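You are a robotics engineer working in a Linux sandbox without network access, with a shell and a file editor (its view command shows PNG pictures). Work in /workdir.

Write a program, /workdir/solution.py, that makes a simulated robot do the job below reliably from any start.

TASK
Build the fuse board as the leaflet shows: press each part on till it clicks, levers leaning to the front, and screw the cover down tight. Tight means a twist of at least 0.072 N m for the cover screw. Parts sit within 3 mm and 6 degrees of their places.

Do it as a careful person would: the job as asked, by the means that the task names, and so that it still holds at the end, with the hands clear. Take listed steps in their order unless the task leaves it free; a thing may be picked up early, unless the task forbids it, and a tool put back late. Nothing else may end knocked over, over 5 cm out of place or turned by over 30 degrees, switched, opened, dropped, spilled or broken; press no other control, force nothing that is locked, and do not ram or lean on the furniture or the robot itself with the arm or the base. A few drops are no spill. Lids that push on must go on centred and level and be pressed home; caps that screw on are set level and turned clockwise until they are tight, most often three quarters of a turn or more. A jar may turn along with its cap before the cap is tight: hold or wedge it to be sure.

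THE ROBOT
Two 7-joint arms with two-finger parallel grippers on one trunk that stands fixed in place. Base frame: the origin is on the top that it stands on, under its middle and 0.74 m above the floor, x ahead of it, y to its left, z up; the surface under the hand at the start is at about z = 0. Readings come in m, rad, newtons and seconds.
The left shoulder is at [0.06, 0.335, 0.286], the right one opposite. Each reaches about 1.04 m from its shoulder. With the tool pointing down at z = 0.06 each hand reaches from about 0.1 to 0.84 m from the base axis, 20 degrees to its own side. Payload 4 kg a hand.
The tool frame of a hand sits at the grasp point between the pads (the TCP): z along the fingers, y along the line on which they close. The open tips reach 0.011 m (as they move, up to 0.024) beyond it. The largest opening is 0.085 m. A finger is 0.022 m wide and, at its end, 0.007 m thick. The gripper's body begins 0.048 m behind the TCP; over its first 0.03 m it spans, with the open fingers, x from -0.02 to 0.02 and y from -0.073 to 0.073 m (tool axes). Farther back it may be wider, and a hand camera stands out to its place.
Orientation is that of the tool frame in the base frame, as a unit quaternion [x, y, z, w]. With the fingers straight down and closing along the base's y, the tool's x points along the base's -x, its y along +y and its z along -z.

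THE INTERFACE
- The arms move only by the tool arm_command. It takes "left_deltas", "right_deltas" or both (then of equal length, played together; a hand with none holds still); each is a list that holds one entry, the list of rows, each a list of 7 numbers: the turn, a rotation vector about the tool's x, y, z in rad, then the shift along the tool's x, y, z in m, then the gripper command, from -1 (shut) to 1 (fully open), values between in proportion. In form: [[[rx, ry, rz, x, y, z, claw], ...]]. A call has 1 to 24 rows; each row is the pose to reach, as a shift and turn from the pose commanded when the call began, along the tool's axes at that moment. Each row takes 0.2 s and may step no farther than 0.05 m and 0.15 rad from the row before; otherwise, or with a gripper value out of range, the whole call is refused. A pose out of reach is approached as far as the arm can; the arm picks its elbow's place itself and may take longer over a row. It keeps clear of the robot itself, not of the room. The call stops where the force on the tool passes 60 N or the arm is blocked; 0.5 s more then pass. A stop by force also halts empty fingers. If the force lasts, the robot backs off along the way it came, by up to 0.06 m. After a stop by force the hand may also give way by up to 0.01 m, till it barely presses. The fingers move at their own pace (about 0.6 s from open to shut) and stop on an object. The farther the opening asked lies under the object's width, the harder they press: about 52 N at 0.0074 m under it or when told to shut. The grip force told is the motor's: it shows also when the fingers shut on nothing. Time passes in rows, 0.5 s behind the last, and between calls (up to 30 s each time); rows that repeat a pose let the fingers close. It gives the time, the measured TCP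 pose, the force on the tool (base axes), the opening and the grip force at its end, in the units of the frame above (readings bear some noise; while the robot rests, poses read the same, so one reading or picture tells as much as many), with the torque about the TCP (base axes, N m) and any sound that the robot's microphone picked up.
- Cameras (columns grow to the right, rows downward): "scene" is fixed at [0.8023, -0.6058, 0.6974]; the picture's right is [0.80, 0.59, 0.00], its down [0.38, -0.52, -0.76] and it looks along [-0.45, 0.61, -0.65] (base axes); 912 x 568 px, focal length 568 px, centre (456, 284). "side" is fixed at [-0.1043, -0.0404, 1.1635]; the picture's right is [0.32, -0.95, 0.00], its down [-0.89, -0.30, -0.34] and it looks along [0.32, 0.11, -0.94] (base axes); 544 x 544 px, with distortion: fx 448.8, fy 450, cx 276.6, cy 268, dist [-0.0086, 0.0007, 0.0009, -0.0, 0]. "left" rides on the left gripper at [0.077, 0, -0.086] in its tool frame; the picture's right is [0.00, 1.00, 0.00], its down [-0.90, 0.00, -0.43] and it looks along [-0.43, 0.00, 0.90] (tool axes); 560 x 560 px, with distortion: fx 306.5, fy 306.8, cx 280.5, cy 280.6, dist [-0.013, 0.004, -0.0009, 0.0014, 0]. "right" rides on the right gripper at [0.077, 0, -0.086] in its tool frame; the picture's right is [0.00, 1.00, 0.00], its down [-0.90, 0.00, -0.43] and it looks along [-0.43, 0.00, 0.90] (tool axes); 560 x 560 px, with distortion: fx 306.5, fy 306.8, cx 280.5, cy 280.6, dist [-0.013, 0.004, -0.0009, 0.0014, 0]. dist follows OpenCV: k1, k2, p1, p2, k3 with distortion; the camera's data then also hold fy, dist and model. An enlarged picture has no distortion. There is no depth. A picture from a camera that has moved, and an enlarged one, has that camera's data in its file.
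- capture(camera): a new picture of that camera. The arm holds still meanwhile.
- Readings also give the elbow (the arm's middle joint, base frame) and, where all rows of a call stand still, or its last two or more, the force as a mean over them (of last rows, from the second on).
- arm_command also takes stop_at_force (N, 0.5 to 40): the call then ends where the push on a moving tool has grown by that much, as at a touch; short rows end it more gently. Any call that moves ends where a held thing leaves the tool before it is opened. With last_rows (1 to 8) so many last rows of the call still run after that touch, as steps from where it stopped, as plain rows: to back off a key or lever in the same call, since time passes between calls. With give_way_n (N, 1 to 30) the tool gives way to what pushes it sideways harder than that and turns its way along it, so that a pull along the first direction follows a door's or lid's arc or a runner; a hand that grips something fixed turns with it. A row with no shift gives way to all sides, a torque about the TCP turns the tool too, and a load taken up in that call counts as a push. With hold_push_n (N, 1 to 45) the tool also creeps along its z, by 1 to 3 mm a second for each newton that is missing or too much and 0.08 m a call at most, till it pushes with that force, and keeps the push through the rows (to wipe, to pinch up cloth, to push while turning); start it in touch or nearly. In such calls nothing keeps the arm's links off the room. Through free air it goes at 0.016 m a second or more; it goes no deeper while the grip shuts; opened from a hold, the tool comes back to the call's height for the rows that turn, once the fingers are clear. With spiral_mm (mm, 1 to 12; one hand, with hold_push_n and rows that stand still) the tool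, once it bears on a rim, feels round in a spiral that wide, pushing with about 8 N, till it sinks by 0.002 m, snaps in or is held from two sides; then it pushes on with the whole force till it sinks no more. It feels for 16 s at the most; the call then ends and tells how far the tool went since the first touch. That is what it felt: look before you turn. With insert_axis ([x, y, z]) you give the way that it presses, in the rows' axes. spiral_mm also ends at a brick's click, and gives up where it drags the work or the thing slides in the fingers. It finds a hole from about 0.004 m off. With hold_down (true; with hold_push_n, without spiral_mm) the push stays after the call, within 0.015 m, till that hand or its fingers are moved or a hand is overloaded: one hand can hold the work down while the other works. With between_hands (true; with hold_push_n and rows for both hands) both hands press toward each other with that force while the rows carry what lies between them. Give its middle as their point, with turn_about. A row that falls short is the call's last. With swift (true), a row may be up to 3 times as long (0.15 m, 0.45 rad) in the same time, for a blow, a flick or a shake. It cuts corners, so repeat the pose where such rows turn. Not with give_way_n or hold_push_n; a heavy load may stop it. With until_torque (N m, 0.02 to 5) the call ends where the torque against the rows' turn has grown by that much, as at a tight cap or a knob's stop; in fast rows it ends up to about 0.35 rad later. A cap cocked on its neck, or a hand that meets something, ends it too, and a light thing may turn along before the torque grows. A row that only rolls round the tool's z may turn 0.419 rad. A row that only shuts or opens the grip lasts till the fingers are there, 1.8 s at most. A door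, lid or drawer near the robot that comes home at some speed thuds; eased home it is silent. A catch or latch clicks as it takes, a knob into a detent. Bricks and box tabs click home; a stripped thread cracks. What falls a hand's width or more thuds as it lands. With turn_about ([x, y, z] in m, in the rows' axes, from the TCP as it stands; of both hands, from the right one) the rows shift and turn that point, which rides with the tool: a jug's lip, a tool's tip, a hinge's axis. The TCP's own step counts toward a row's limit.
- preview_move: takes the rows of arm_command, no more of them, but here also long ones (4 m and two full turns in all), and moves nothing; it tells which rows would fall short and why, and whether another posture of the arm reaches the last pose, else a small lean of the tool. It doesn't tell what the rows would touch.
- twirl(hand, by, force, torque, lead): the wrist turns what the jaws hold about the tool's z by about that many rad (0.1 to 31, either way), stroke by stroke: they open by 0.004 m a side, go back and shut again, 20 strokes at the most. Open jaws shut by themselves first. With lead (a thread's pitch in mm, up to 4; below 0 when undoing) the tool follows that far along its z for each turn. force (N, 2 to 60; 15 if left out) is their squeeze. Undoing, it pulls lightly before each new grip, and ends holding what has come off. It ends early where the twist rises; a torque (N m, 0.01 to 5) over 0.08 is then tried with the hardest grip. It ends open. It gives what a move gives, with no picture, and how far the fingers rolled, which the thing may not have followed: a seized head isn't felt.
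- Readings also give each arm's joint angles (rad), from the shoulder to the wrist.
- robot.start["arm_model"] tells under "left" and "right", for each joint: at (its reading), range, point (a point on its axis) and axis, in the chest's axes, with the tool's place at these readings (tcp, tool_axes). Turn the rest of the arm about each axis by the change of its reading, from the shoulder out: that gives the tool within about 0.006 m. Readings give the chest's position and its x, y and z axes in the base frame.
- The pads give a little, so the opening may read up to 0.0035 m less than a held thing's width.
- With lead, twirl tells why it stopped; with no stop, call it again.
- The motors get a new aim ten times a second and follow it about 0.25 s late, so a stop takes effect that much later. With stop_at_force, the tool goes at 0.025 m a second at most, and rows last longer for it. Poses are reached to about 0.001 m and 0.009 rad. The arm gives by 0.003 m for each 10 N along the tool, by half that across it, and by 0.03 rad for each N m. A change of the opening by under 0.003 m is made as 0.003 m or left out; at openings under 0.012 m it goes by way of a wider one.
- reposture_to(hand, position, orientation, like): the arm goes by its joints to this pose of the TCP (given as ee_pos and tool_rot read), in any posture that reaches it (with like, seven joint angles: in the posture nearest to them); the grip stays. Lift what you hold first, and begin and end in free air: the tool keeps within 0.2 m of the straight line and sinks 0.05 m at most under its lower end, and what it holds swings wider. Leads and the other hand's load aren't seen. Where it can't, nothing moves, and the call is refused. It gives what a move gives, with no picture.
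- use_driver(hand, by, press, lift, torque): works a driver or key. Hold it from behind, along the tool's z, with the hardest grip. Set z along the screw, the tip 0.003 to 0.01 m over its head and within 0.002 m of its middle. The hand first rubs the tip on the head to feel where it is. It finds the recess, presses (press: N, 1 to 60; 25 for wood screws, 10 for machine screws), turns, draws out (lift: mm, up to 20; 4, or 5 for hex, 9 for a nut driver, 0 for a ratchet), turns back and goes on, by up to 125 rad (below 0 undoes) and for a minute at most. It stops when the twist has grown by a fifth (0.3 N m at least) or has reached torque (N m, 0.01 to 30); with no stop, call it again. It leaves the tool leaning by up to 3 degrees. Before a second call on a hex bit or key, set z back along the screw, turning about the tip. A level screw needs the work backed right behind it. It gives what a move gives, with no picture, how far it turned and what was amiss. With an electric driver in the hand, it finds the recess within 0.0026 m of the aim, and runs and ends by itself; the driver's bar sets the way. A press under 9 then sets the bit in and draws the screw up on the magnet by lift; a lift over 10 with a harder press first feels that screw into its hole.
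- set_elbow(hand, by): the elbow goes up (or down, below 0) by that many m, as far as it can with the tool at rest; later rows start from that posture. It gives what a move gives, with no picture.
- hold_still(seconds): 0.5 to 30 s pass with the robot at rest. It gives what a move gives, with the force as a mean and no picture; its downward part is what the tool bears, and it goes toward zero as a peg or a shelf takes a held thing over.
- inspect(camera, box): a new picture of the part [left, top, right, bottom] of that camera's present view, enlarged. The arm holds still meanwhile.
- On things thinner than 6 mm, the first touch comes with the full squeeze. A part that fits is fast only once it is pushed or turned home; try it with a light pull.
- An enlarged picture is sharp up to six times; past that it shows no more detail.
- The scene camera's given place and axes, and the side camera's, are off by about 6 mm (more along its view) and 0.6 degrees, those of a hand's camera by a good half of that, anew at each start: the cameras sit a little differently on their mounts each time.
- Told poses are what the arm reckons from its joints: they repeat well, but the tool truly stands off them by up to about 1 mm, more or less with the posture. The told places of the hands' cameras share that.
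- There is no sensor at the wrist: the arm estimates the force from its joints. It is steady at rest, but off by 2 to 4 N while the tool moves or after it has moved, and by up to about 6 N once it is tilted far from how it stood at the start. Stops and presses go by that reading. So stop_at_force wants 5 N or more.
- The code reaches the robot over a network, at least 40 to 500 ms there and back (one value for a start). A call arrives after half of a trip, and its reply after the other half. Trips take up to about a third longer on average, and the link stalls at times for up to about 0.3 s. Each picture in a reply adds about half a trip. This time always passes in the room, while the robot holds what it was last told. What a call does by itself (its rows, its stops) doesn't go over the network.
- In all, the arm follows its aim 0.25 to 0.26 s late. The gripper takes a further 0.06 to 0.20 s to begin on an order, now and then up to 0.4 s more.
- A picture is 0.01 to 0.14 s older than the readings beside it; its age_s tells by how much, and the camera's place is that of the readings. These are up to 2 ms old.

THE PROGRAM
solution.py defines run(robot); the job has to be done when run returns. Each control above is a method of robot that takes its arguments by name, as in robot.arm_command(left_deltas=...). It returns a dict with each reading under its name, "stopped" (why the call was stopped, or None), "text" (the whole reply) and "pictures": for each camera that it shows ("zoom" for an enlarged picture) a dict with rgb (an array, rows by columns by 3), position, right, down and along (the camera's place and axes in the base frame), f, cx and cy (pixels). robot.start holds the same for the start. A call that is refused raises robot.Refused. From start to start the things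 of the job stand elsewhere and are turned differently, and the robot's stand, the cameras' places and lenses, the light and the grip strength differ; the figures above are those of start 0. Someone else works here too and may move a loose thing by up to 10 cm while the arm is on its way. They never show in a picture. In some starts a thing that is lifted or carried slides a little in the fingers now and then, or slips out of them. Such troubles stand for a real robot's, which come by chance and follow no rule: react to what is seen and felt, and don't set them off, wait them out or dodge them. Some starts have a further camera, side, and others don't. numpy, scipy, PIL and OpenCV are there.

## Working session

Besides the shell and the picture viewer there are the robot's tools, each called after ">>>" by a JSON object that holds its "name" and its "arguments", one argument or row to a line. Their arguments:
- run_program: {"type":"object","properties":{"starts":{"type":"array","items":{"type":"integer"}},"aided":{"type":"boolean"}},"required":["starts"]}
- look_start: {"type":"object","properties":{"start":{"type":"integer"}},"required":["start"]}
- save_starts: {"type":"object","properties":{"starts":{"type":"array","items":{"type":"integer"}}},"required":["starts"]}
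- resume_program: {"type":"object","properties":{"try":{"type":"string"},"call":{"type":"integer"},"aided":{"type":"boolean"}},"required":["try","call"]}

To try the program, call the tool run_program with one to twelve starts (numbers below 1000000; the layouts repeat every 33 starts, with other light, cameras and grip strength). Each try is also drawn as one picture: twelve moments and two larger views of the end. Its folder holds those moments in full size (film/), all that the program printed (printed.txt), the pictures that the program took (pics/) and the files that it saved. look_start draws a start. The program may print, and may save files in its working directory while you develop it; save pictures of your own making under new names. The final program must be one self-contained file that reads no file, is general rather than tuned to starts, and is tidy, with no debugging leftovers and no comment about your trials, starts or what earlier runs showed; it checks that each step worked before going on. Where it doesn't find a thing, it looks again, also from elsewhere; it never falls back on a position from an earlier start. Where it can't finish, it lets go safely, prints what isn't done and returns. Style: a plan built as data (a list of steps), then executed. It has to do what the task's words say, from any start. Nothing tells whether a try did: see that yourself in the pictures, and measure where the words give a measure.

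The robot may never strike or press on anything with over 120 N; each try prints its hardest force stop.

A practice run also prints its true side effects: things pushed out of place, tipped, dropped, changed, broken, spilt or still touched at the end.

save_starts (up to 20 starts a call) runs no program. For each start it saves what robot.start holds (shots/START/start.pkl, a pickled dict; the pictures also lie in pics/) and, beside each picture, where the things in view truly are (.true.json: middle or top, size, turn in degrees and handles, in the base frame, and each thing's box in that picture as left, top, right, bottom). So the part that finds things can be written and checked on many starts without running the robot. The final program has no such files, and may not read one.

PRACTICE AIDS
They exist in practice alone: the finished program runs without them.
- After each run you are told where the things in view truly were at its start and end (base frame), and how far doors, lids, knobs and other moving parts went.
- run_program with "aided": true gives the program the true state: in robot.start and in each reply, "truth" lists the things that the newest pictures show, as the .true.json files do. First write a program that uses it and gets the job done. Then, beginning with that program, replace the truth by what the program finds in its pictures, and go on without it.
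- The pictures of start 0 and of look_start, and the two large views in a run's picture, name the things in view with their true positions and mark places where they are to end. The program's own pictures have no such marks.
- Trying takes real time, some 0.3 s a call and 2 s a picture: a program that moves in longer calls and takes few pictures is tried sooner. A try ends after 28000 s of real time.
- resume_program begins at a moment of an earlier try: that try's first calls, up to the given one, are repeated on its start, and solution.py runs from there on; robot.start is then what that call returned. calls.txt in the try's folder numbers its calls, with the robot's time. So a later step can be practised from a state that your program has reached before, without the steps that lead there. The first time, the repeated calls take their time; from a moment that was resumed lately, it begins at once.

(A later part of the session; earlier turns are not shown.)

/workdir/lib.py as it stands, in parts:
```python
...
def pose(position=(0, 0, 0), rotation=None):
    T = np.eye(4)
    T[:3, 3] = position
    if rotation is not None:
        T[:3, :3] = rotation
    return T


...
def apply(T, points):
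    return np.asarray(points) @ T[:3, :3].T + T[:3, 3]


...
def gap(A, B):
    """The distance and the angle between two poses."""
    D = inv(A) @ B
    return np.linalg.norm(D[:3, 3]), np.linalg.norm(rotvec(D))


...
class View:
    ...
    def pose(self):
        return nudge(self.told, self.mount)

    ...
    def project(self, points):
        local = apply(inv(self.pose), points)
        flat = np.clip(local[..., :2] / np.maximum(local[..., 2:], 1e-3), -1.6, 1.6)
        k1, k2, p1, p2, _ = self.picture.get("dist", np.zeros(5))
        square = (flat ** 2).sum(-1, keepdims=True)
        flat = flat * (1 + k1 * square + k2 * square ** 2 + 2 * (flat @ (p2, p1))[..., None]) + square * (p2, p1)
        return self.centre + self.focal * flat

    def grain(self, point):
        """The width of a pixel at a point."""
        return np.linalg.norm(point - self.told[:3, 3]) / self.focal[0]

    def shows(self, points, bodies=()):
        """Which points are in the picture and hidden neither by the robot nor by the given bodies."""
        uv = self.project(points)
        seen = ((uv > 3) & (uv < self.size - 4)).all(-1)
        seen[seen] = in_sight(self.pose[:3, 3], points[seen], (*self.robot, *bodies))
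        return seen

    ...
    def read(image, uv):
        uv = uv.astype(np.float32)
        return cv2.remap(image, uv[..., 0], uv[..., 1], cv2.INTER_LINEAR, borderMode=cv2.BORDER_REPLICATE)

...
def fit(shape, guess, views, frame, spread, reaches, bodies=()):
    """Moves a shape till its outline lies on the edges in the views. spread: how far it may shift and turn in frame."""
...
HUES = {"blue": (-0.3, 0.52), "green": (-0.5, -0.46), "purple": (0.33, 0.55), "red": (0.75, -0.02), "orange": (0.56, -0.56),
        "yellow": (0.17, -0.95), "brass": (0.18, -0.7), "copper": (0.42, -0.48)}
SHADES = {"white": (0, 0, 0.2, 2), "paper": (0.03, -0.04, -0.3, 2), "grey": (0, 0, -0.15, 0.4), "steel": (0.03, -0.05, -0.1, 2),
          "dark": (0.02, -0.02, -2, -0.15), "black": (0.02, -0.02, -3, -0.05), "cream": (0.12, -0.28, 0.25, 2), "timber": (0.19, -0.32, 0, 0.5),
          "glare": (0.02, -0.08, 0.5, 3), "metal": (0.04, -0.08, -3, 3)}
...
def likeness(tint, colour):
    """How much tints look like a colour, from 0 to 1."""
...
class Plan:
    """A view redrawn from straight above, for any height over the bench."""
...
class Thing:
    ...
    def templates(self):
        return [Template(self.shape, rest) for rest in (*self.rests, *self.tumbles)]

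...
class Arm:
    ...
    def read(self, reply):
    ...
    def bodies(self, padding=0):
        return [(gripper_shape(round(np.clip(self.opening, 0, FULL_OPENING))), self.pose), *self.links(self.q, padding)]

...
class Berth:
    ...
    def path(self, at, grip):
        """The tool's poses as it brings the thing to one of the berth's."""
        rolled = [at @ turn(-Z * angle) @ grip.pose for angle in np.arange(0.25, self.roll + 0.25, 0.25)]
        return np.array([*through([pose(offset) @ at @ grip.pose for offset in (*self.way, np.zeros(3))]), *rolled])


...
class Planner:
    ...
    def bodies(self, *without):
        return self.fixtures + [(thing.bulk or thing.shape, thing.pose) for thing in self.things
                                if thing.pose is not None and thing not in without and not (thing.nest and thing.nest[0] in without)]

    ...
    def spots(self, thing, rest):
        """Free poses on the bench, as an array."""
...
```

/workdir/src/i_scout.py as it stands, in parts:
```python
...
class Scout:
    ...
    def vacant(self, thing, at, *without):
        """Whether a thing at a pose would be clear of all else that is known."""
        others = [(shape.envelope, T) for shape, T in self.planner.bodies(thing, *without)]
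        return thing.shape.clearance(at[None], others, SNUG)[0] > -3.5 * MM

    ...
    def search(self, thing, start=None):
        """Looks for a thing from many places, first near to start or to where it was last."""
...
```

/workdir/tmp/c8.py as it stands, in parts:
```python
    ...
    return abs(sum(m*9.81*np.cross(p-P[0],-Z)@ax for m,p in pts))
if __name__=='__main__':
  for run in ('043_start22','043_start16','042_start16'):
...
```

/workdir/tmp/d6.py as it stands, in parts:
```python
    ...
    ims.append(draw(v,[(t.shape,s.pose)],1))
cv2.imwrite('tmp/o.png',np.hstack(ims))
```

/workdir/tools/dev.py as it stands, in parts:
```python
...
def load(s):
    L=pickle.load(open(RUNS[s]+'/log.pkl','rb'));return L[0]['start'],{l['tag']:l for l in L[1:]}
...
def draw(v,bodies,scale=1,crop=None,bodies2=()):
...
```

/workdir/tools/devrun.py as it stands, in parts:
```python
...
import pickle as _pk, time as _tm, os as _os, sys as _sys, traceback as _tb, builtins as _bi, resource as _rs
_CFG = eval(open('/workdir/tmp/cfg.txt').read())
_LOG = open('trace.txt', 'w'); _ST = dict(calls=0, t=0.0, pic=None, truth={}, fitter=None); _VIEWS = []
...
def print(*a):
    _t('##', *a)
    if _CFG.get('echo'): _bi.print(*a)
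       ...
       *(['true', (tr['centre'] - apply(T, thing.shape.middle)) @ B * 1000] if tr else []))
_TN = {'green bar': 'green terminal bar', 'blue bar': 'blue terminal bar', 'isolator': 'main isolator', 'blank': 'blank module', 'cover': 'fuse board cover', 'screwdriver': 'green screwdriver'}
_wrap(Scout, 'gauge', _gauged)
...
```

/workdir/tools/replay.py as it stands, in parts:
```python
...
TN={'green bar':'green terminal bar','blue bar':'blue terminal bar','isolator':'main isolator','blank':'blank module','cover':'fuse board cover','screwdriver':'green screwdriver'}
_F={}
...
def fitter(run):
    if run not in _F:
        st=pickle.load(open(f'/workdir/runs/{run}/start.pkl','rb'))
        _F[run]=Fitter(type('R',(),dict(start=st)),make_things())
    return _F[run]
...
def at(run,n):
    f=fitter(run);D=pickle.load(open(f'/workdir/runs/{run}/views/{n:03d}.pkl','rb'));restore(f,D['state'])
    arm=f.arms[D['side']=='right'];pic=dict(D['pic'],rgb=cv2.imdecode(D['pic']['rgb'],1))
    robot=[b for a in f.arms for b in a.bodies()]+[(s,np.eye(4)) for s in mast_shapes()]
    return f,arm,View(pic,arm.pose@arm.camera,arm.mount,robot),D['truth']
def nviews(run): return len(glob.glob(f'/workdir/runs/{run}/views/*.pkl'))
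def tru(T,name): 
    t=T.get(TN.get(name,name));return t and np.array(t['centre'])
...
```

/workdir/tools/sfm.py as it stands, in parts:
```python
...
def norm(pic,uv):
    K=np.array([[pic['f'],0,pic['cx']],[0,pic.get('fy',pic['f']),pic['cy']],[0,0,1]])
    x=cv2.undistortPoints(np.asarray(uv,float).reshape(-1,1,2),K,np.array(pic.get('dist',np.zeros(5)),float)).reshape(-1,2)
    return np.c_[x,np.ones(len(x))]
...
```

```bash
cd /workdir && cat > tmp/ds1.py <<'E'
import sys; sys.path.insert(0,'/workdir/tools')
from replay import *
import replay
out=[]
for run in sys.argv[2:]:
    N=nviews(run); good={}
    # last pose believed while loose, per (name, truth position)
    S=[]
    for n in range(N):
        D=pickle.load(open(f'/workdir/runs/{run}/views/{n:03d}.pkl','rb')); S.append((D['state'],D['truth'],D['pic'].get('dist') is not None))
    mounts=[a[0] for a in S[-1][0]['arms']]
    for st,T,_ in S:
        held=[a[1] for a in st['arms']]
        for name,(P,loose,seen,*_) in st['things'].items():
            tr=tru(T,name)
            if P is None or not seen or name in held or tr is None or name in('leaflet','box') or 'screw' in name and name not in('screw holder','screwdriver'): continue
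            key=(name,tuple((tr*500).round()))
            t=fitter(run).things[name]
            if np.linalg.norm(apply(P,t.shape.middle)-tr)<0.004 or name=='screwdriver' and np.linalg.norm(apply(P,t.shape.middle)-tr)<0.008:
                if key not in good or seen[0]>good[key][1]: good[key]=(P,seen[0],seen[1])
    for n in range(N):
        if not S[n][2]: continue
        f,a,v,T=at(run,n)
        for arm,m in zip(f.arms,mounts): arm.mount[:]=m
        for t in f.planner.things:
            tr=tru(T,t.name)
            if tr is None or any(x.load is t for x in f.arms): continue
            g=good.get((t.name,tuple((tr*500).round())))
            if g is None or not v.shows(tr[None])[0]: continue
            tp=t.templates[g[2]]; bodies=f.planner.bodies(t)
            shown=v.shows(apply(g[0],tp.rim[::3]),bodies).mean()
            if shown<0.6: continue
            r=fit(t.shape,g[0],[v],pose(apply(g[0],t.shape.middle)),np.array([.004,.004,0,0,0,.004/t.shape.radius]),(.004,.002),bodies)
            tints={}
            for c,sp in tp.spots.items():
                sp=apply(r.pose,sp); k=v.shows(sp,[(t.shape,r.pose),*bodies])
                if k.any(): tints[str(c)]=v.read(v.tints,v.project(sp[k])[None])[0]
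            out.append(dict(run=run,n=n,name=t.name,way=g[2],support=r.support,shown=shown,grain=v.grain(tr),tints=tints,pose=r.pose,colours=[str(c) for c in tp.spots]))
    print(run,len(out),flush=True); replay._F.clear()
pickle.dump(out,open(sys.argv[1],'wb'))
E
(python tmp/ds1.py tmp/ds_a.pkl 042_start0 042_start1 042_start16 042_start2 043_start10 043_start13 043_start14 043_start16 043_start22 & python tmp/ds1.py tmp/ds_b.pkl 043_start4 043_start6 046_start12 046_start22 046_start3 046_start5 046_start7 046_start8 046_start9; wait) 2>&1 | tail -20
```

```text
042_start0 177
043_start4 180
042_start1 347
043_start6 355
042_start16 511
046_start12 650
042_start2 680
043_start10 843
046_start22 899
043_start13 1007
046_start3 1084
043_start14 1154
046_start5 1232
043_start16 1341
046_start7 1439
043_start22 1488
046_start8 1654
046_start9 1859
```

```bash
cd /workdir && cat > tmp/ds2.py <<'E'
import sys; sys.path.insert(0,'/workdir/tools')
from replay import *
import collections
D=pickle.load(open('tmp/ds_a.pkl','rb'))+pickle.load(open('tmp/ds_b.pkl','rb'))
by=collections.defaultdict(list)
for d in D:
    for c,t in d['tints'].items(): by[(d['name'] if c in('dark','grey','green','blue','steel') else '',c)].append((*np.median(t,0),likeness(t,c).mean(),d['grain']*1000))
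for k in sorted(by,key=lambda k:k[::-1]):
    A=np.array(by[k]); q=np.percentile(A,[2,10,50,90,98],axis=0)
    print('%-19s %-7s n%4d'%(*k,len(A)),' r',q[:,0],' b',q[:,1],' L',q[:,2],' like',q[:3,3])
sup=collections.defaultdict(list)
for d in D: sup[d['name'],d['grain']>0.001].append(d['support'])
for k in sorted(sup): print(k,len(sup[k]),np.percentile(sup[k],[2,10,50,90]))
E
python tmp/ds2.py
```

```text
                    black   n 187  r [-0.01  0.    0.03  0.09  0.11]  b [-0.16 -0.1  -0.01  0.03  0.04]  L [-1.38 -1.   -0.55 -0.11  0.08]  like [0.15 0.57 0.9 ]
blue bar            blue    n 176  r [-0.52 -0.48 -0.35 -0.23 -0.16]  b [0.41 0.47 0.59 0.65 0.67]  L [-0.33 -0.24 -0.12  0.05  0.17]  like [0.71 0.86 0.96]
blue breaker        blue    n 262  r [-0.53 -0.47 -0.34 -0.19 -0.11]  b [0.3  0.43 0.57 0.64 0.66]  L [-0.89 -0.33 -0.12  0.14  0.31]  like [0.51 0.78 0.9 ]
                    brass   n 315  r [-0.06  0.01  0.19  0.24  0.28]  b [-0.96 -0.92 -0.8  -0.35  0.03]  L [-0.78 -0.61 -0.15  0.39  0.6 ]  like [0.04 0.26 0.95]
                    copper  n 157  r [0.21 0.36 0.57 0.63 0.73]  b [-0.64 -0.62 -0.56 -0.41 -0.35]  L [-1.2  -0.94 -0.64  0.01  0.42]  like [0.43 0.62 0.92]
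                    cream   n 160  r [-0.02  0.03  0.11  0.14  0.16]  b [-0.38 -0.35 -0.31 -0.28 -0.23]  L [-0.36  0.14  0.32  0.4   0.48]  like [0.04 0.41 0.8 ]
blank               dark    n 381  r [-0.01 -0.01  0.01  0.02  0.05]  b [-0.03  0.    0.02  0.04  0.05]  L [-0.84 -0.7  -0.42  0.02  0.19]  like [0.18 0.49 0.89]
screwdriver         dark    n 617  r [0.03 0.04 0.04 0.06 0.07]  b [-0.07 -0.06 -0.04 -0.02 -0.01]  L [-0.66 -0.48 -0.37 -0.26 -0.17]  like [0.74 0.85 0.93]
green bar           green   n 138  r [-0.9  -0.86 -0.69 -0.43 -0.35]  b [-0.69 -0.67 -0.57 -0.39 -0.31]  L [-0.53 -0.32 -0.17  0.03  0.18]  like [0.66 0.9  0.94]
green breaker       green   n 279  r [-0.89 -0.82 -0.69 -0.49 -0.26]  b [-0.7  -0.65 -0.56 -0.43 -0.25]  L [-1.01 -0.5  -0.21 -0.03  0.32]  like [0.4  0.88 0.94]
screwdriver         green   n 652  r [-0.38 -0.37 -0.34 -0.3  -0.26]  b [-0.41 -0.4  -0.37 -0.33 -0.3 ]  L [-0.37 -0.2  -0.11 -0.02  0.06]  like [0.46 0.63 0.78]
grey breaker        grey    n 196  r [-0.02 -0.01 -0.    0.01  0.04]  b [-0.05  0.01  0.03  0.04  0.04]  L [-0.61 -0.23  0.12  0.32  0.5 ]  like [0.03 0.57 0.95]
                    orange  n 171  r [0.3  0.44 0.58 0.68 0.7 ]  b [-1.27 -0.98 -0.63 -0.34 -0.22]  L [-0.33 -0.17  0.01  0.26  0.37]  like [0.11 0.4  0.77]
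                    purple  n 193  r [0.13 0.27 0.43 0.52 0.55]  b [0.27 0.46 0.69 0.81 0.85]  L [-0.54 -0.3  -0.07  0.12  0.35]  like [0.47 0.85 0.99]
                    red     n 184  r [0.37 0.51 0.85 1.14 1.27]  b [-0.19 -0.14 -0.06 -0.02 -0.  ]  L [-0.91 -0.57 -0.17  0.1   0.25]  like [0.16 0.52 0.93]
blank               steel   n 311  r [-0.06 -0.03 -0.02  0.    0.02]  b [-0.01  0.01  0.03  0.05  0.08]  L [-0.22 -0.05  0.27  0.69  0.85]  like [0.2  0.53 0.7 ]
blue breaker        steel   n 231  r [-0.05 -0.03 -0.01  0.01  0.03]  b [-0.04 -0.02  0.01  0.05  0.07]  L [-0.25  0.11  0.42  0.64  0.73]  like [0.32 0.53 0.8 ]
earth leakage trip  steel   n  45  r [-0.04 -0.04 -0.01  0.01  0.02]  b [-0.03 -0.01  0.03  0.06  0.07]  L [0.03 0.17 0.39 0.69 0.83]  like [0.44 0.52 0.74]
green breaker       steel   n 234  r [-0.06 -0.03 -0.01  0.01  0.03]  b [-0.04 -0.02  0.01  0.05  0.08]  L [-0.24  0.08  0.37  0.7   0.92]  like [0.29 0.51 0.79]
grey breaker        steel   n 163  r [-0.06 -0.04 -0.    0.01  0.05]  b [-0.07 -0.03  0.    0.04  0.07]  L [-0.55  0.1   0.39  0.63  0.82]  like [0.01 0.47 0.82]
isolator            steel   n   4  r [-0.06 -0.05 -0.02 -0.02 -0.02]  b [0.03 0.03 0.03 0.08 0.09]  L [0.29 0.3  0.38 0.53 0.56]  like [0.33 0.42 0.68]
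purple breaker      steel   n 173  r [-0.04 -0.02 -0.    0.01  0.03]  b [-0.04 -0.02  0.    0.03  0.06]  L [-0.04  0.07  0.34  0.62  0.74]  like [0.45 0.69 0.85]
screwdriver         steel   n 652  r [-0.02 -0.01  0.04  0.09  0.13]  b [-0.2  -0.13 -0.05  0.02  0.04]  L [-0.52 -0.34  0.01  0.56  0.71]  like [0.01 0.21 0.79]
surge module        steel   n 159  r [-0.03 -0.02 -0.    0.02  0.04]  b [-0.05 -0.03  0.    0.03  0.05]  L [-0.11 -0.03  0.27  0.59  0.89]  like [0.56 0.68 0.86]
yellow breaker      steel   n 184  r [-0.03 -0.02 -0.    0.02  0.04]  b [-0.07 -0.03 -0.    0.03  0.05]  L [-0.4  -0.02  0.31  0.6   0.8 ]  like [0.16 0.66 0.87]
                    white   n1802  r [-0.06 -0.03  0.01  0.03  0.06]  b [-0.1  -0.03 -0.02  0.02  0.06]  L [-0.05  0.31  0.5   0.66  0.75]  like [0.27 0.74 0.95]
                    yellow  n 285  r [0.02 0.12 0.18 0.23 0.24]  b [-2.2  -1.71 -1.12 -0.71 -0.49]  L [-0.5  -0.25  0.11  0.39  0.52]  like [0.22 0.59 0.93]
('blank', np.False_) 165 [0.68 0.76 0.83 0.9 ]
('blank', np.True_) 216 [0.65 0.72 0.84 0.91]
('blue bar', np.False_) 32 [0.64 0.69 0.79 0.83]
('blue bar', np.True_) 145 [0.6  0.72 0.81 0.89]
('blue breaker', np.False_) 58 [0.63 0.66 0.76 0.83]
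('blue breaker', np.True_) 204 [0.57 0.62 0.73 0.83]
('busbar', np.False_) 33 [0.68 0.7  0.77 0.85]
('busbar', np.True_) 127 [0.55 0.7  0.78 0.87]
('cover', np.False_) 8 [0.76 0.8  0.83 0.86]
('cover', np.True_) 83 [0.63 0.67 0.75 0.81]
('earth leakage trip', np.False_) 94 [0.54 0.65 0.77 0.89]
('earth leakage trip', np.True_) 135 [0.61 0.68 0.77 0.84]
('green bar', np.False_) 20 [0.72 0.72 0.77 0.8 ]
('green bar', np.True_) 118 [0.62 0.72 0.84 0.92]
('green breaker', np.False_) 106 [0.44 0.67 0.78 0.86]
('green breaker', np.True_) 173 [0.57 0.62 0.73 0.82]
('grey breaker', np.False_) 70 [0.67 0.72 0.79 0.88]
('grey breaker', np.True_) 126 [0.54 0.6  0.73 0.8 ]
('isolator', np.False_) 84 [0.68 0.7  0.79 0.87]
('isolator', np.True_) 130 [0.6  0.68 0.77 0.85]
('purple breaker', np.False_) 49 [0.2  0.67 0.78 0.85]
('purple breaker', np.True_) 144 [0.59 0.65 0.73 0.82]
('screwdriver', np.False_) 220 [0.36 0.54 0.67 0.74]
('screwdriver', np.True_) 432 [0.44 0.6  0.69 0.8 ]
('surge module', np.False_) 58 [0.65 0.7  0.79 0.87]
('surge module', np.True_) 114 [0.62 0.67 0.74 0.81]
('yellow breaker', np.False_) 86 [0.52 0.66 0.75 0.85]
('yellow breaker', np.True_) 117 [0.48 0.61 0.7  0.78]
```

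```bash
cd /workdir && cat > tmp/ds3.py <<'E'
import sys; sys.path.insert(0,'/workdir/tools')
from replay import *
import replay,re
P=pickle.load(open('tmp/ds_a.pkl','rb'))+pickle.load(open('tmp/ds_b.pkl','rb'))
out=[]; rng=np.random.default_rng(1)
NAMES=['grey breaker','blank','earth leakage trip','isolator','yellow breaker','surge module','green bar','blue bar','busbar','screwdriver','green breaker','purple breaker']
for run in sys.argv[2:]:
    pos={(d['n'],d['name']):d for d in P if d['run']==run}
    ns=sorted({n for n,_ in pos}); N=nviews(run)
    mounts=[a[0] for a in pickle.load(open(f'/workdir/runs/{run}/views/{N-1:03d}.pkl','rb'))['state']['arms']]
    last=pickle.load(open(f'/workdir/runs/{run}/state1.pkl','rb'))['things']
    for n in list(rng.choice(ns,min(14,len(ns)),replace=False)):
        f,a,v,T=at(run,n)
        for arm,m in zip(f.arms,mounts): arm.mount[:]=m
        if any(x.load for x in f.arms): continue
        for t in f.planner.things:
            if t.name in('box','leaflet','cover') and (t.pose is None or t.name=='box'): t.pose=last[t.name][0]
        keep=[t for t in f.planner.things if not t.loose or t.name=='cover']
        ahead=v.pose[:3,2]-0.3*v.pose[:3,1]
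        if ahead[2]>-0.5: continue
        mid=v.pose[:3,3]-ahead*v.pose[2,3]/ahead[2]; span=float(np.clip(v.pose[2,3]*0.6,0.12,0.3))
        loose=[t for t in f.planner.things if t not in keep]; bodies=f.planner.bodies(*loose); pl=Plan(v,0.0025,mid,span,bodies); pl4=Plan(v,0.004,mid,span,bodies)
        for name in NAMES:
            t=f.things[name]
            if not t.loose: continue
            d=pos.get((n,name))
            for k,tp in enumerate(t.templates):
                for g in (pl if tp.cell<0.003 else pl4).search(tp,3):
                    if not f.scout.vacant(t,g,*loose): continue
                    m=apply(g,t.shape.middle); reach=2*tp.cell
                    shown=v.shows(apply(g,tp.rim[::3]),bodies).mean()
                    if shown<=0.2: continue
                    r=fit(t.shape,g,[v],pose(m),np.array([reach,reach,0,0,0,reach/t.shape.radius]),(reach,reach/2),bodies)
                    tints={}
                    for c,sp in tp.spots.items():
                        sp=apply(r.pose,sp); kk=v.shows(sp,[(t.shape,r.pose),*bodies])
                        if kk.any(): tints[str(c)]=v.read(v.tints,v.project(sp[kk])[None])[0]
                    m=apply(r.pose,t.shape.middle); near=min(T.values(),key=lambda x:np.linalg.norm((x['centre']-m)[:2])); dn=np.linalg.norm((near['centre']-m)[:2])
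                    own=near['name']==TN.get(name,name) and dn<0.06
                    right=None if d is None else bool(k==d['way'] and gap(r.pose@pose(t.shape.middle),d['pose']@pose(t.shape.middle))[0]<0.004 and (gap(r.pose,d['pose'])[1]<0.2 or 'bar' in name and k>0))
                    out.append(dict(run=run,n=n,name=name,way=k,usual=k<len(t.rests),support=r.support,shown=shown,grain=v.grain(m),tints=tints,pose=r.pose,colours=[str(c) for c in tp.spots],own=own,right=right,on=near['name'] if dn<0.06 else ''))
    print(run,len(out),flush=True); replay._F.clear()
pickle.dump(out,open(sys.argv[1],'wb'))
E
(timeout 560 python tmp/ds3.py tmp/fp_a.pkl 042_start0 042_start1 042_start16 042_start2 043_start10 043_start13 043_start14 043_start22 & timeout 560 python tmp/ds3.py tmp/fp_b.pkl 043_start4 043_start6 046_start12 046_start22 046_start3 046_start7 046_start8 046_start9; wait) 2>&1 | tail -20
```

```text
043_start4 493
042_start0 671
043_start6 1186
042_start1 1124
042_start16 1206
042_start2 1481
046_start12 1744
043_start10 1769
046_start22 2252
046_start3 2588
043_start13 2298
043_start14 2484
046_start7 3026
043_start22 3074
046_start8 3887
046_start9 4726
```

```bash
cd /workdir && cat > tmp/ds4.py <<'E'
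import sys; sys.path.insert(0,'/workdir/tools')
from replay import *
import collections
L=lambda *fs:[d for x in fs for d in pickle.load(open(f'tmp/{x}.pkl','rb'))]
P=[d for d in L('ds_a','ds_b') if d['support']>0.4]; F=L('fp_a','fp_b')
def old(d):
    m=[likeness(t,c).mean() for c,t in d['tints'].items()]
    return d['support']*math.sqrt(math.exp(np.mean(np.log(np.add(m,0.03))))) if m else 0
def report(g,th):
    gp=np.array([g(d) for d in P]); print('true: 1,2,5,25,50%',np.percentile(gp,[1,2,5,25,50]),'below',(gp<th).sum(),'of',len(gp),collections.Counter(d['name'] for d,x in zip(P,gp) if x<th))
    Q=[d for d in F if not d['own']]; gf=np.array([g(d) for d in Q])
    print('false: 90,99,99.8,max',np.percentile(gf,[90,99,99.8,100]),'above',(gf>th).sum(),'of',len(gf))
    print(collections.Counter((d['name'],d['on']) for d,x in zip(Q,gf) if x>th).most_common(14))
    grp=collections.defaultdict(list)
    for d in F:
        if d['own'] and d['right'] is not None: grp[d['run'],d['n'],d['name']].append(d)
    marg=[]
    for k,ds in grp.items():
        r=[g(d) for d in ds if d['right']]; w=[g(d)-0.08*(not d['usual']) for d in ds if not d['right']]
        if r and w: marg.append((max(r)-max(w),k))
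    marg.sort(); print('own margins',len(marg),'neg',sum(m<0 for m,_ in marg),collections.Counter(k[2] for m,k in marg if m<0),np.percentile([m for m,_ in marg],[2,10,50]))
    return gp,Q,gf,marg
if __name__=='__main__':
    report(old,0.33)
E
python tmp/ds4.py
```

```text
true: 1,2,5,25,50% [0.   0.31 0.44 0.62 0.7 ] below 75 of 3328 Counter({'earth leakage trip': 22, 'isolator': 17, 'blue bar': 6, 'screwdriver': 6, 'blank': 5, 'busbar': 4, 'grey breaker': 4, 'yellow breaker': 3, 'cover': 3, 'blue breaker': 2, 'green breaker': 2, 'surge module': 1})
false: 90,99,99.8,max [0.35 0.54 0.77 0.86] above 738 of 5942
[(('blank', ''), 75), (('earth leakage trip', 'main isolator'), 34), (('grey breaker', 'green breaker'), 24), (('yellow breaker', 'purple breaker'), 23), (('green breaker', 'purple breaker'), 22), (('grey breaker', 'blue breaker'), 20), (('yellow breaker', 'blue breaker'), 20), (('grey breaker', 'earth leakage trip'), 19), (('surge module', 'grey breaker'), 19), (('isolator', 'earth leakage trip'), 18), (('green breaker', 'yellow breaker'), 18), (('surge module', 'blue breaker'), 18), (('purple breaker', 'surge module'), 17), (('blank', 'green screwdriver'), 17)]
own margins 188 neg 10 Counter({'blank': 3, 'green bar': 2, 'surge module': 2, 'earth leakage trip': 1, 'isolator': 1, 'grey breaker': 1}) [-0.03  0.04  0.32]
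```

```bash
cd /workdir && cat > tmp/ds5.py <<'E'
import sys; sys.path.insert(0,'/workdir/tmp')
from ds4 import *
def like(tint,colour,floor):
    if colour in HUES: return likeness(tint,colour)
    red, blue, darkest, brightest = SH[colour]
    miss = ((tint[..., 0] - red) ** 2 + (tint[..., 1] - blue) ** 2) / 0.11 ** 2
    return np.exp(-0.5*miss)*(floor+(1-floor)*np.exp(-0.5*((tint[..., 2] - np.clip(tint[..., 2], darkest, brightest)) / 0.13) ** 2))
SH=dict(SHADES,steel=(0.01,-0.02,-0.1,2),dark=(0.02,0,-2,-0.1))
def make(floor,pw,minor,tp,eps=0.02,unseen=0.4):
    def g(d):
        t=1
        for c in d['colours']:
            x=like(d['tints'][c],c,floor).mean() if c in d['tints'] else unseen
            m=minor.get(c,eps); t*=m+(1-m)*x
        return d['support']**pw*t**tp
    return g
if __name__=='__main__':
  for floor,pw,minor,tp,th in ((0.35,1,dict(steel=.4,brass=.3),0.33,0.36),(0.35,1.5,dict(steel=.4,brass=.3),0.33,0.3),(0.35,2,dict(steel=.4,brass=.3),0.33,0.24),(0.35,2,dict(steel=.4,brass=.3),0.5,0.2),(0.35,1,dict(steel=.4,brass=.3),0.25,0.42)):
    print('==',floor,pw,minor,tp,th); report(make(floor,pw,minor,tp),th)
E
python tmp/ds5.py
```

```text
== 0.35 1 {'steel': 0.4, 'brass': 0.3} 0.33 0.36
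true: 1,2,5,25,50% [0.31 0.35 0.42 0.58 0.67] below 74 of 3328 Counter({'earth leakage trip': 15, 'screwdriver': 15, 'surge module': 8, 'yellow breaker': 6, 'green breaker': 5, 'isolator': 5, 'blue breaker': 4, 'grey breaker': 4, 'blue bar': 3, 'cover': 3, 'busbar': 3, 'purple breaker': 2, 'blank': 1})
false: 90,99,99.8,max [0.29 0.56 0.65 0.75] above 351 of 5942
[(('blank', ''), 58), (('blue bar', ''), 23), (('green bar', ''), 22), (('blank', 'grey breaker'), 19), (('grey breaker', 'earth leakage trip'), 15), (('blank', 'purple breaker'), 14), (('blank', 'green screwdriver'), 14), (('blank', 'surge module'), 12), (('blank', 'yellow breaker'), 12), (('surge module', 'grey breaker'), 12), (('blank', 'green breaker'), 12), (('earth leakage trip', 'main isolator'), 12), (('grey breaker', 'green breaker'), 12), (('blank', 'earth leakage trip'), 10)]
own margins 188 neg 5 Counter({'green bar': 2, 'surge module': 1, 'earth leakage trip': 1, 'isolator': 1}) [-0.02  0.07  0.3 ]
== 0.35 1.5 {'steel': 0.4, 'brass': 0.3} 0.33 0.3
true: 1,2,5,25,50% [0.23 0.27 0.34 0.48 0.58] below 104 of 3328 Counter({'screwdriver': 31, 'earth leakage trip': 15, 'green breaker': 10, 'surge module': 8, 'yellow breaker': 8, 'grey breaker': 7, 'isolator': 5, 'blue breaker': 4, 'busbar': 4, 'blue bar': 3, 'cover': 3, 'blank': 2, 'green bar': 2, 'purple breaker': 2})
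false: 90,99,99.8,max [0.2  0.51 0.6  0.69] above 260 of 5942
[(('blank', ''), 29), (('blue bar', ''), 23), (('green bar', ''), 22), (('blank', 'grey breaker'), 16), (('blank', 'purple breaker'), 14), (('blank', 'surge module'), 12), (('blank', 'green breaker'), 12), (('blank', 'yellow breaker'), 10), (('earth leakage trip', 'main isolator'), 10), (('surge module', 'grey breaker'), 9), (('grey breaker', 'earth leakage trip'), 9), (('blank', 'blue breaker'), 9), (('grey breaker', 'green breaker'), 9), (('blank', 'green screwdriver'), 7)]
own margins 188 neg 6 Counter({'green bar': 2, 'surge module': 1, 'earth leakage trip': 1, 'blue bar': 1, 'isolator': 1}) [-0.02  0.07  0.29]
== 0.35 2 {'steel': 0.4, 'brass': 0.3} 0.33 0.24
true: 1,2,5,25,50% [0.18 0.21 0.27 0.4  0.5 ] below 100 of 3328 Counter({'screwdriver': 35, 'earth leakage trip': 14, 'green breaker': 10, 'yellow breaker': 8, 'grey breaker': 6, 'surge module': 5, 'blue breaker': 4, 'isolator': 3, 'blue bar': 3, 'cover': 3, 'busbar': 3, 'blank': 2, 'green bar': 2, 'purple breaker': 2})
false: 90,99,99.8,max [0.15 0.47 0.55 0.63] above 229 of 5942
[(('blue bar', ''), 23), (('green bar', ''), 22), (('blank', 'grey breaker'), 15), (('blank', 'purple breaker'), 14), (('earth leakage trip', 'main isolator'), 13), (('blank', 'surge module'), 12), (('blank', 'green breaker'), 12), (('blank', ''), 12), (('blank', 'yellow breaker'), 10), (('blank', 'blue breaker'), 9), (('grey breaker', 'green breaker'), 9), (('surge module', 'grey breaker'), 7), (('grey breaker', 'blue breaker'), 6), (('surge module', 'blue breaker'), 6)]
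own margins 188 neg 7 Counter({'green bar': 2, 'surge module': 2, 'blue bar': 1, 'earth leakage trip': 1, 'isolator': 1}) [-0.04  0.07  0.28]
== 0.35 2 {'steel': 0.4, 'brass': 0.3} 0.5 0.2
true: 1,2,5,25,50% [0.13 0.16 0.23 0.37 0.47] below 129 of 3328 Counter({'screwdriver': 39, 'earth leakage trip': 21, 'yellow breaker': 11, 'green breaker': 11, 'surge module': 9, 'grey breaker': 9, 'isolator': 8, 'blue breaker': 5, 'busbar': 4, 'blue bar': 3, 'cover': 3, 'blank': 2, 'green bar': 2, 'purple breaker': 2})
false: 90,99,99.8,max [0.1  0.38 0.48 0.59] above 236 of 5942
[(('blank', ''), 27), (('blue bar', ''), 18), (('green bar', ''), 17), (('blank', 'grey breaker'), 16), (('blank', 'purple breaker'), 13), (('blank', 'surge module'), 12), (('blank', 'green breaker'), 11), (('blank', 'yellow breaker'), 10), (('earth leakage trip', 'main isolator'), 9), (('grey breaker', 'green breaker'), 9), (('surge module', 'grey breaker'), 8), (('grey breaker', 'earth leakage trip'), 8), (('blank', 'blue breaker'), 8), (('blank', 'green screwdriver'), 7)]
own margins 188 neg 6 Counter({'green bar': 2, 'surge module': 1, 'blue bar': 1, 'earth leakage trip': 1, 'isolator': 1}) [-0.04  0.07  0.31]
== 0.35 1 {'steel': 0.4, 'brass': 0.3} 0.25 0.42
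true: 1,2,5,25,50% [0.36 0.4  0.47 0.61 0.69] below 93 of 3328 Counter({'screwdriver': 26, 'earth leakage trip': 15, 'green breaker': 9, 'surge module': 8, 'yellow breaker': 6, 'grey breaker': 5, 'isolator': 5, 'blue breaker': 4, 'busbar': 4, 'blue bar': 3, 'cover': 3, 'blank': 2, 'purple breaker': 2, 'green bar': 1})
false: 90,99,99.8,max [0.32 0.61 0.69 0.77] above 281 of 5942
[(('blank', ''), 39), (('blue bar', ''), 23), (('green bar', ''), 22), (('blank', 'grey breaker'), 17), (('blank', 'purple breaker'), 14), (('blank', 'surge module'), 12), (('blank', 'green breaker'), 12), (('blank', 'yellow breaker'), 11), (('surge module', 'grey breaker'), 10), (('grey breaker', 'green breaker'), 10), (('grey breaker', 'earth leakage trip'), 9), (('blank', 'blue breaker'), 9), (('earth leakage trip', 'main isolator'), 9), (('blank', 'green screwdriver'), 8)]
own margins 188 neg 5 Counter({'green bar': 2, 'surge module': 1, 'earth leakage trip': 1, 'isolator': 1}) [-0.02  0.07  0.27]
```

```bash
cd /workdir && cat > tmp/ds6.py <<'E'
import sys; sys.path.insert(0,'/workdir/tmp')
from ds5 import *
g=make(0.35,1,dict(steel=.4,brass=.3),0.33)
def tile(d):
    f,a,v,T=at(d['run'],d['n']); N=nviews(d['run'])
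    for arm,x in zip(f.arms,pickle.load(open(f"/workdir/runs/{d['run']}/views/{N-1:03d}.pkl",'rb'))['state']['arms']): arm.mount[:]=x[0]
    t=f.things[d['name']]; s=float(np.clip(d['grain']*1500,1,2.5))
    im=draw(v,[(t.shape,d['pose'])],s,(apply(d['pose'],t.shape.middle),110))
    cv2.putText(im,f"{d['name'][:9]} {g(d):.2f} s{d['support']:.2f}",(2,12),0,0.45,(0,0,255),1); cv2.putText(im,f"{d['run']}:{d['n']} sh{d['shown']:.1f}",(2,215),0,0.4,(0,0,255),1); return im
Q=sorted((d for d in F if not d['own'] and d['on'] in('','fuse board cover')),key=g,reverse=True)
A=[];seen=collections.Counter()
for d in Q:
    if seen[d['name']]<4 and len(A)<16: A.append(d); seen[d['name']]+=1
B=[];seen=collections.Counter()
for d in sorted(P,key=g):
    if seen[d['name']]<2 and len(B)<24: B.append(d); seen[d['name']]+=1
for d in B: print(d['name'],'%.2f'%g(d),{c:(np.median(t,0),round(float(like(t,c,.35).mean()),2)) for c,t in d['tints'].items()})
ims=[tile(d) for d in A+B]
cv2.imwrite('tmp/o.png',np.vstack([np.hstack(ims[i:i+8]) for i in range(0,40,8)]))
E
python tmp/ds6.py
```

```text
screwdriver 0.10 {'dark': (array([ 0.1 , -0.19, -0.32], dtype=float32), 0.17), 'green': (array([ 0.1 , -0.21, -0.2 ], dtype=float32), 0.02), 'steel': (array([ 0.11, -0.28, -0.62], dtype=float32), 0.01)}
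blue bar 0.12 {'blue': (array([ 0.06,  0.06, -0.03], dtype=float32), 0.03), 'brass': (array([-0.4 ,  0.59, -0.39], dtype=float32), 0.0)}
screwdriver 0.15 {'dark': (array([-0.08,  0.23, -0.34], dtype=float32), 0.32), 'green': (array([-0.06, -0.29, -0.17], dtype=float32), 0.04), 'steel': (array([ 0.16, -0.24, -0.18], dtype=float32), 0.05)}
earth leakage trip 0.15 {'black': (array([ 0.12, -0.2 , -1.19], dtype=float32), 0.2), 'white': (array([ 0.16, -0.24, -0.03], dtype=float32), 0.02)}
blue breaker 0.18 {'blue': (array([0.05, 0.  , 0.08], dtype=float32), 0.0), 'steel': (array([-0.01, -0.  ,  0.66], dtype=float32), 0.97), 'white': (array([ 0.03, -0.03,  0.41], dtype=float32), 0.87)}
blue breaker 0.18 {'blue': (array([ 0.04, -0.  ,  0.04], dtype=float32), 0.0), 'white': (array([ 0.02, -0.03,  0.36], dtype=float32), 0.9)}
green breaker 0.19 {'green': (array([-0.17, -0.14,  0.74], dtype=float32), 0.02), 'steel': (array([-0. ,  0. ,  0.5], dtype=float32), 0.97), 'white': (array([-0.1 , -0.11,  0.61], dtype=float32), 0.58)}
cover 0.19 {'white': (array([ 0.01, -0.04,  0.76], dtype=float32), 0.89), 'yellow': (array([ 0.06, -0.21,  0.67], dtype=float32), 0.0)}
isolator 0.21 {'red': (array([ 0.28, -0.05,  0.14], dtype=float32), 0.03), 'white': (array([-0.01, -0.  ,  0.5 ], dtype=float32), 0.89)}
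earth leakage trip 0.21 {'black': (array([-0.65, -0.53, -0.26], dtype=float32), 0.0), 'white': (array([ 0.01, -0.02,  0.59], dtype=float32), 0.92)}
cover 0.22 {'white': (array([ 0.01, -0.02,  0.79], dtype=float32), 0.92), 'yellow': (array([ 0.12, -0.4 ,  0.64], dtype=float32), 0.03)}
surge module 0.22 {'orange': (array([ 0.21, -0.13,  0.44], dtype=float32), 0.0), 'white': (array([-0.01, -0.  ,  0.65], dtype=float32), 0.99)}
green breaker 0.23 {'green': (array([-0.3 , -0.24,  0.64], dtype=float32), 0.42), 'white': (array([-0.17, -0.14,  0.62], dtype=float32), 0.17)}
isolator 0.27 {'red': (array([0.3, 0. , 0.1], dtype=float32), 0.04), 'white': (array([-0.06,  0.07,  0.43], dtype=float32), 0.69)}
yellow breaker 0.27 {'white': (array([ 0.07, -0.23,  0.26], dtype=float32), 0.37), 'yellow': (array([ 0.14, -0.75,  0.19], dtype=float32), 0.54)}
grey breaker 0.28 {'grey': (array([ 0.12, -0.13, -0.16], dtype=float32), 0.42), 'white': (array([-0.07, -0.21,  0.28], dtype=float32), 0.35)}
yellow breaker 0.28 {'steel': (array([ 0.04, -0.09, -0.4 ], dtype=float32), 0.39), 'white': (array([ 0.05, -0.06, -0.21], dtype=float32), 0.27), 'yellow': (array([ 0.21, -1.15, -0.31], dtype=float32), 0.89)}
busbar 0.28 {'copper': (array([ 0.22, -0.35, -1.  ], dtype=float32), 0.6), 'cream': (array([ 0.15, -0.37, -0.46], dtype=float32), 0.24)}
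surge module 0.29 {'orange': (array([ 0.63, -1.09, -0.1 ], dtype=float32), 0.29), 'steel': (array([ 0.02, -0.02,  0.63], dtype=float32), 0.99), 'white': (array([ 0.03, -0.04,  0.17], dtype=float32), 0.61)}
purple breaker 0.30 {'purple': (array([0.11, 0.2 , 0.52], dtype=float32), 0.08), 'white': (array([0.03, 0.04, 0.64], dtype=float32), 0.91)}
busbar 0.31 {'copper': (array([ 0.36, -0.42, -1.06], dtype=float32), 0.7), 'cream': (array([ 0.15, -0.38, -0.44], dtype=float32), 0.23)}
grey breaker 0.31 {'grey': (array([ 0.04, -0.01, -0.86], dtype=float32), 0.32), 'steel': (array([ 0.08, -0.1 , -1.  ], dtype=float32), 0.22), 'white': (array([ 0.06, -0.08, -0.58], dtype=float32), 0.4)}
purple breaker 0.31 {'purple': (array([0.11, 0.19, 0.47], dtype=float32), 0.08), 'steel': (array([ 0.  , -0.01,  0.49], dtype=float32), 0.99), 'white': (array([0.04, 0.01, 0.44], dtype=float32), 0.88)}
blue bar 0.32 {'blue': (array([-0.3 ,  0.55, -0.17], dtype=float32), 0.61), 'brass': (array([ 0.17, -0.31, -0.14], dtype=float32), 0.17)}
```

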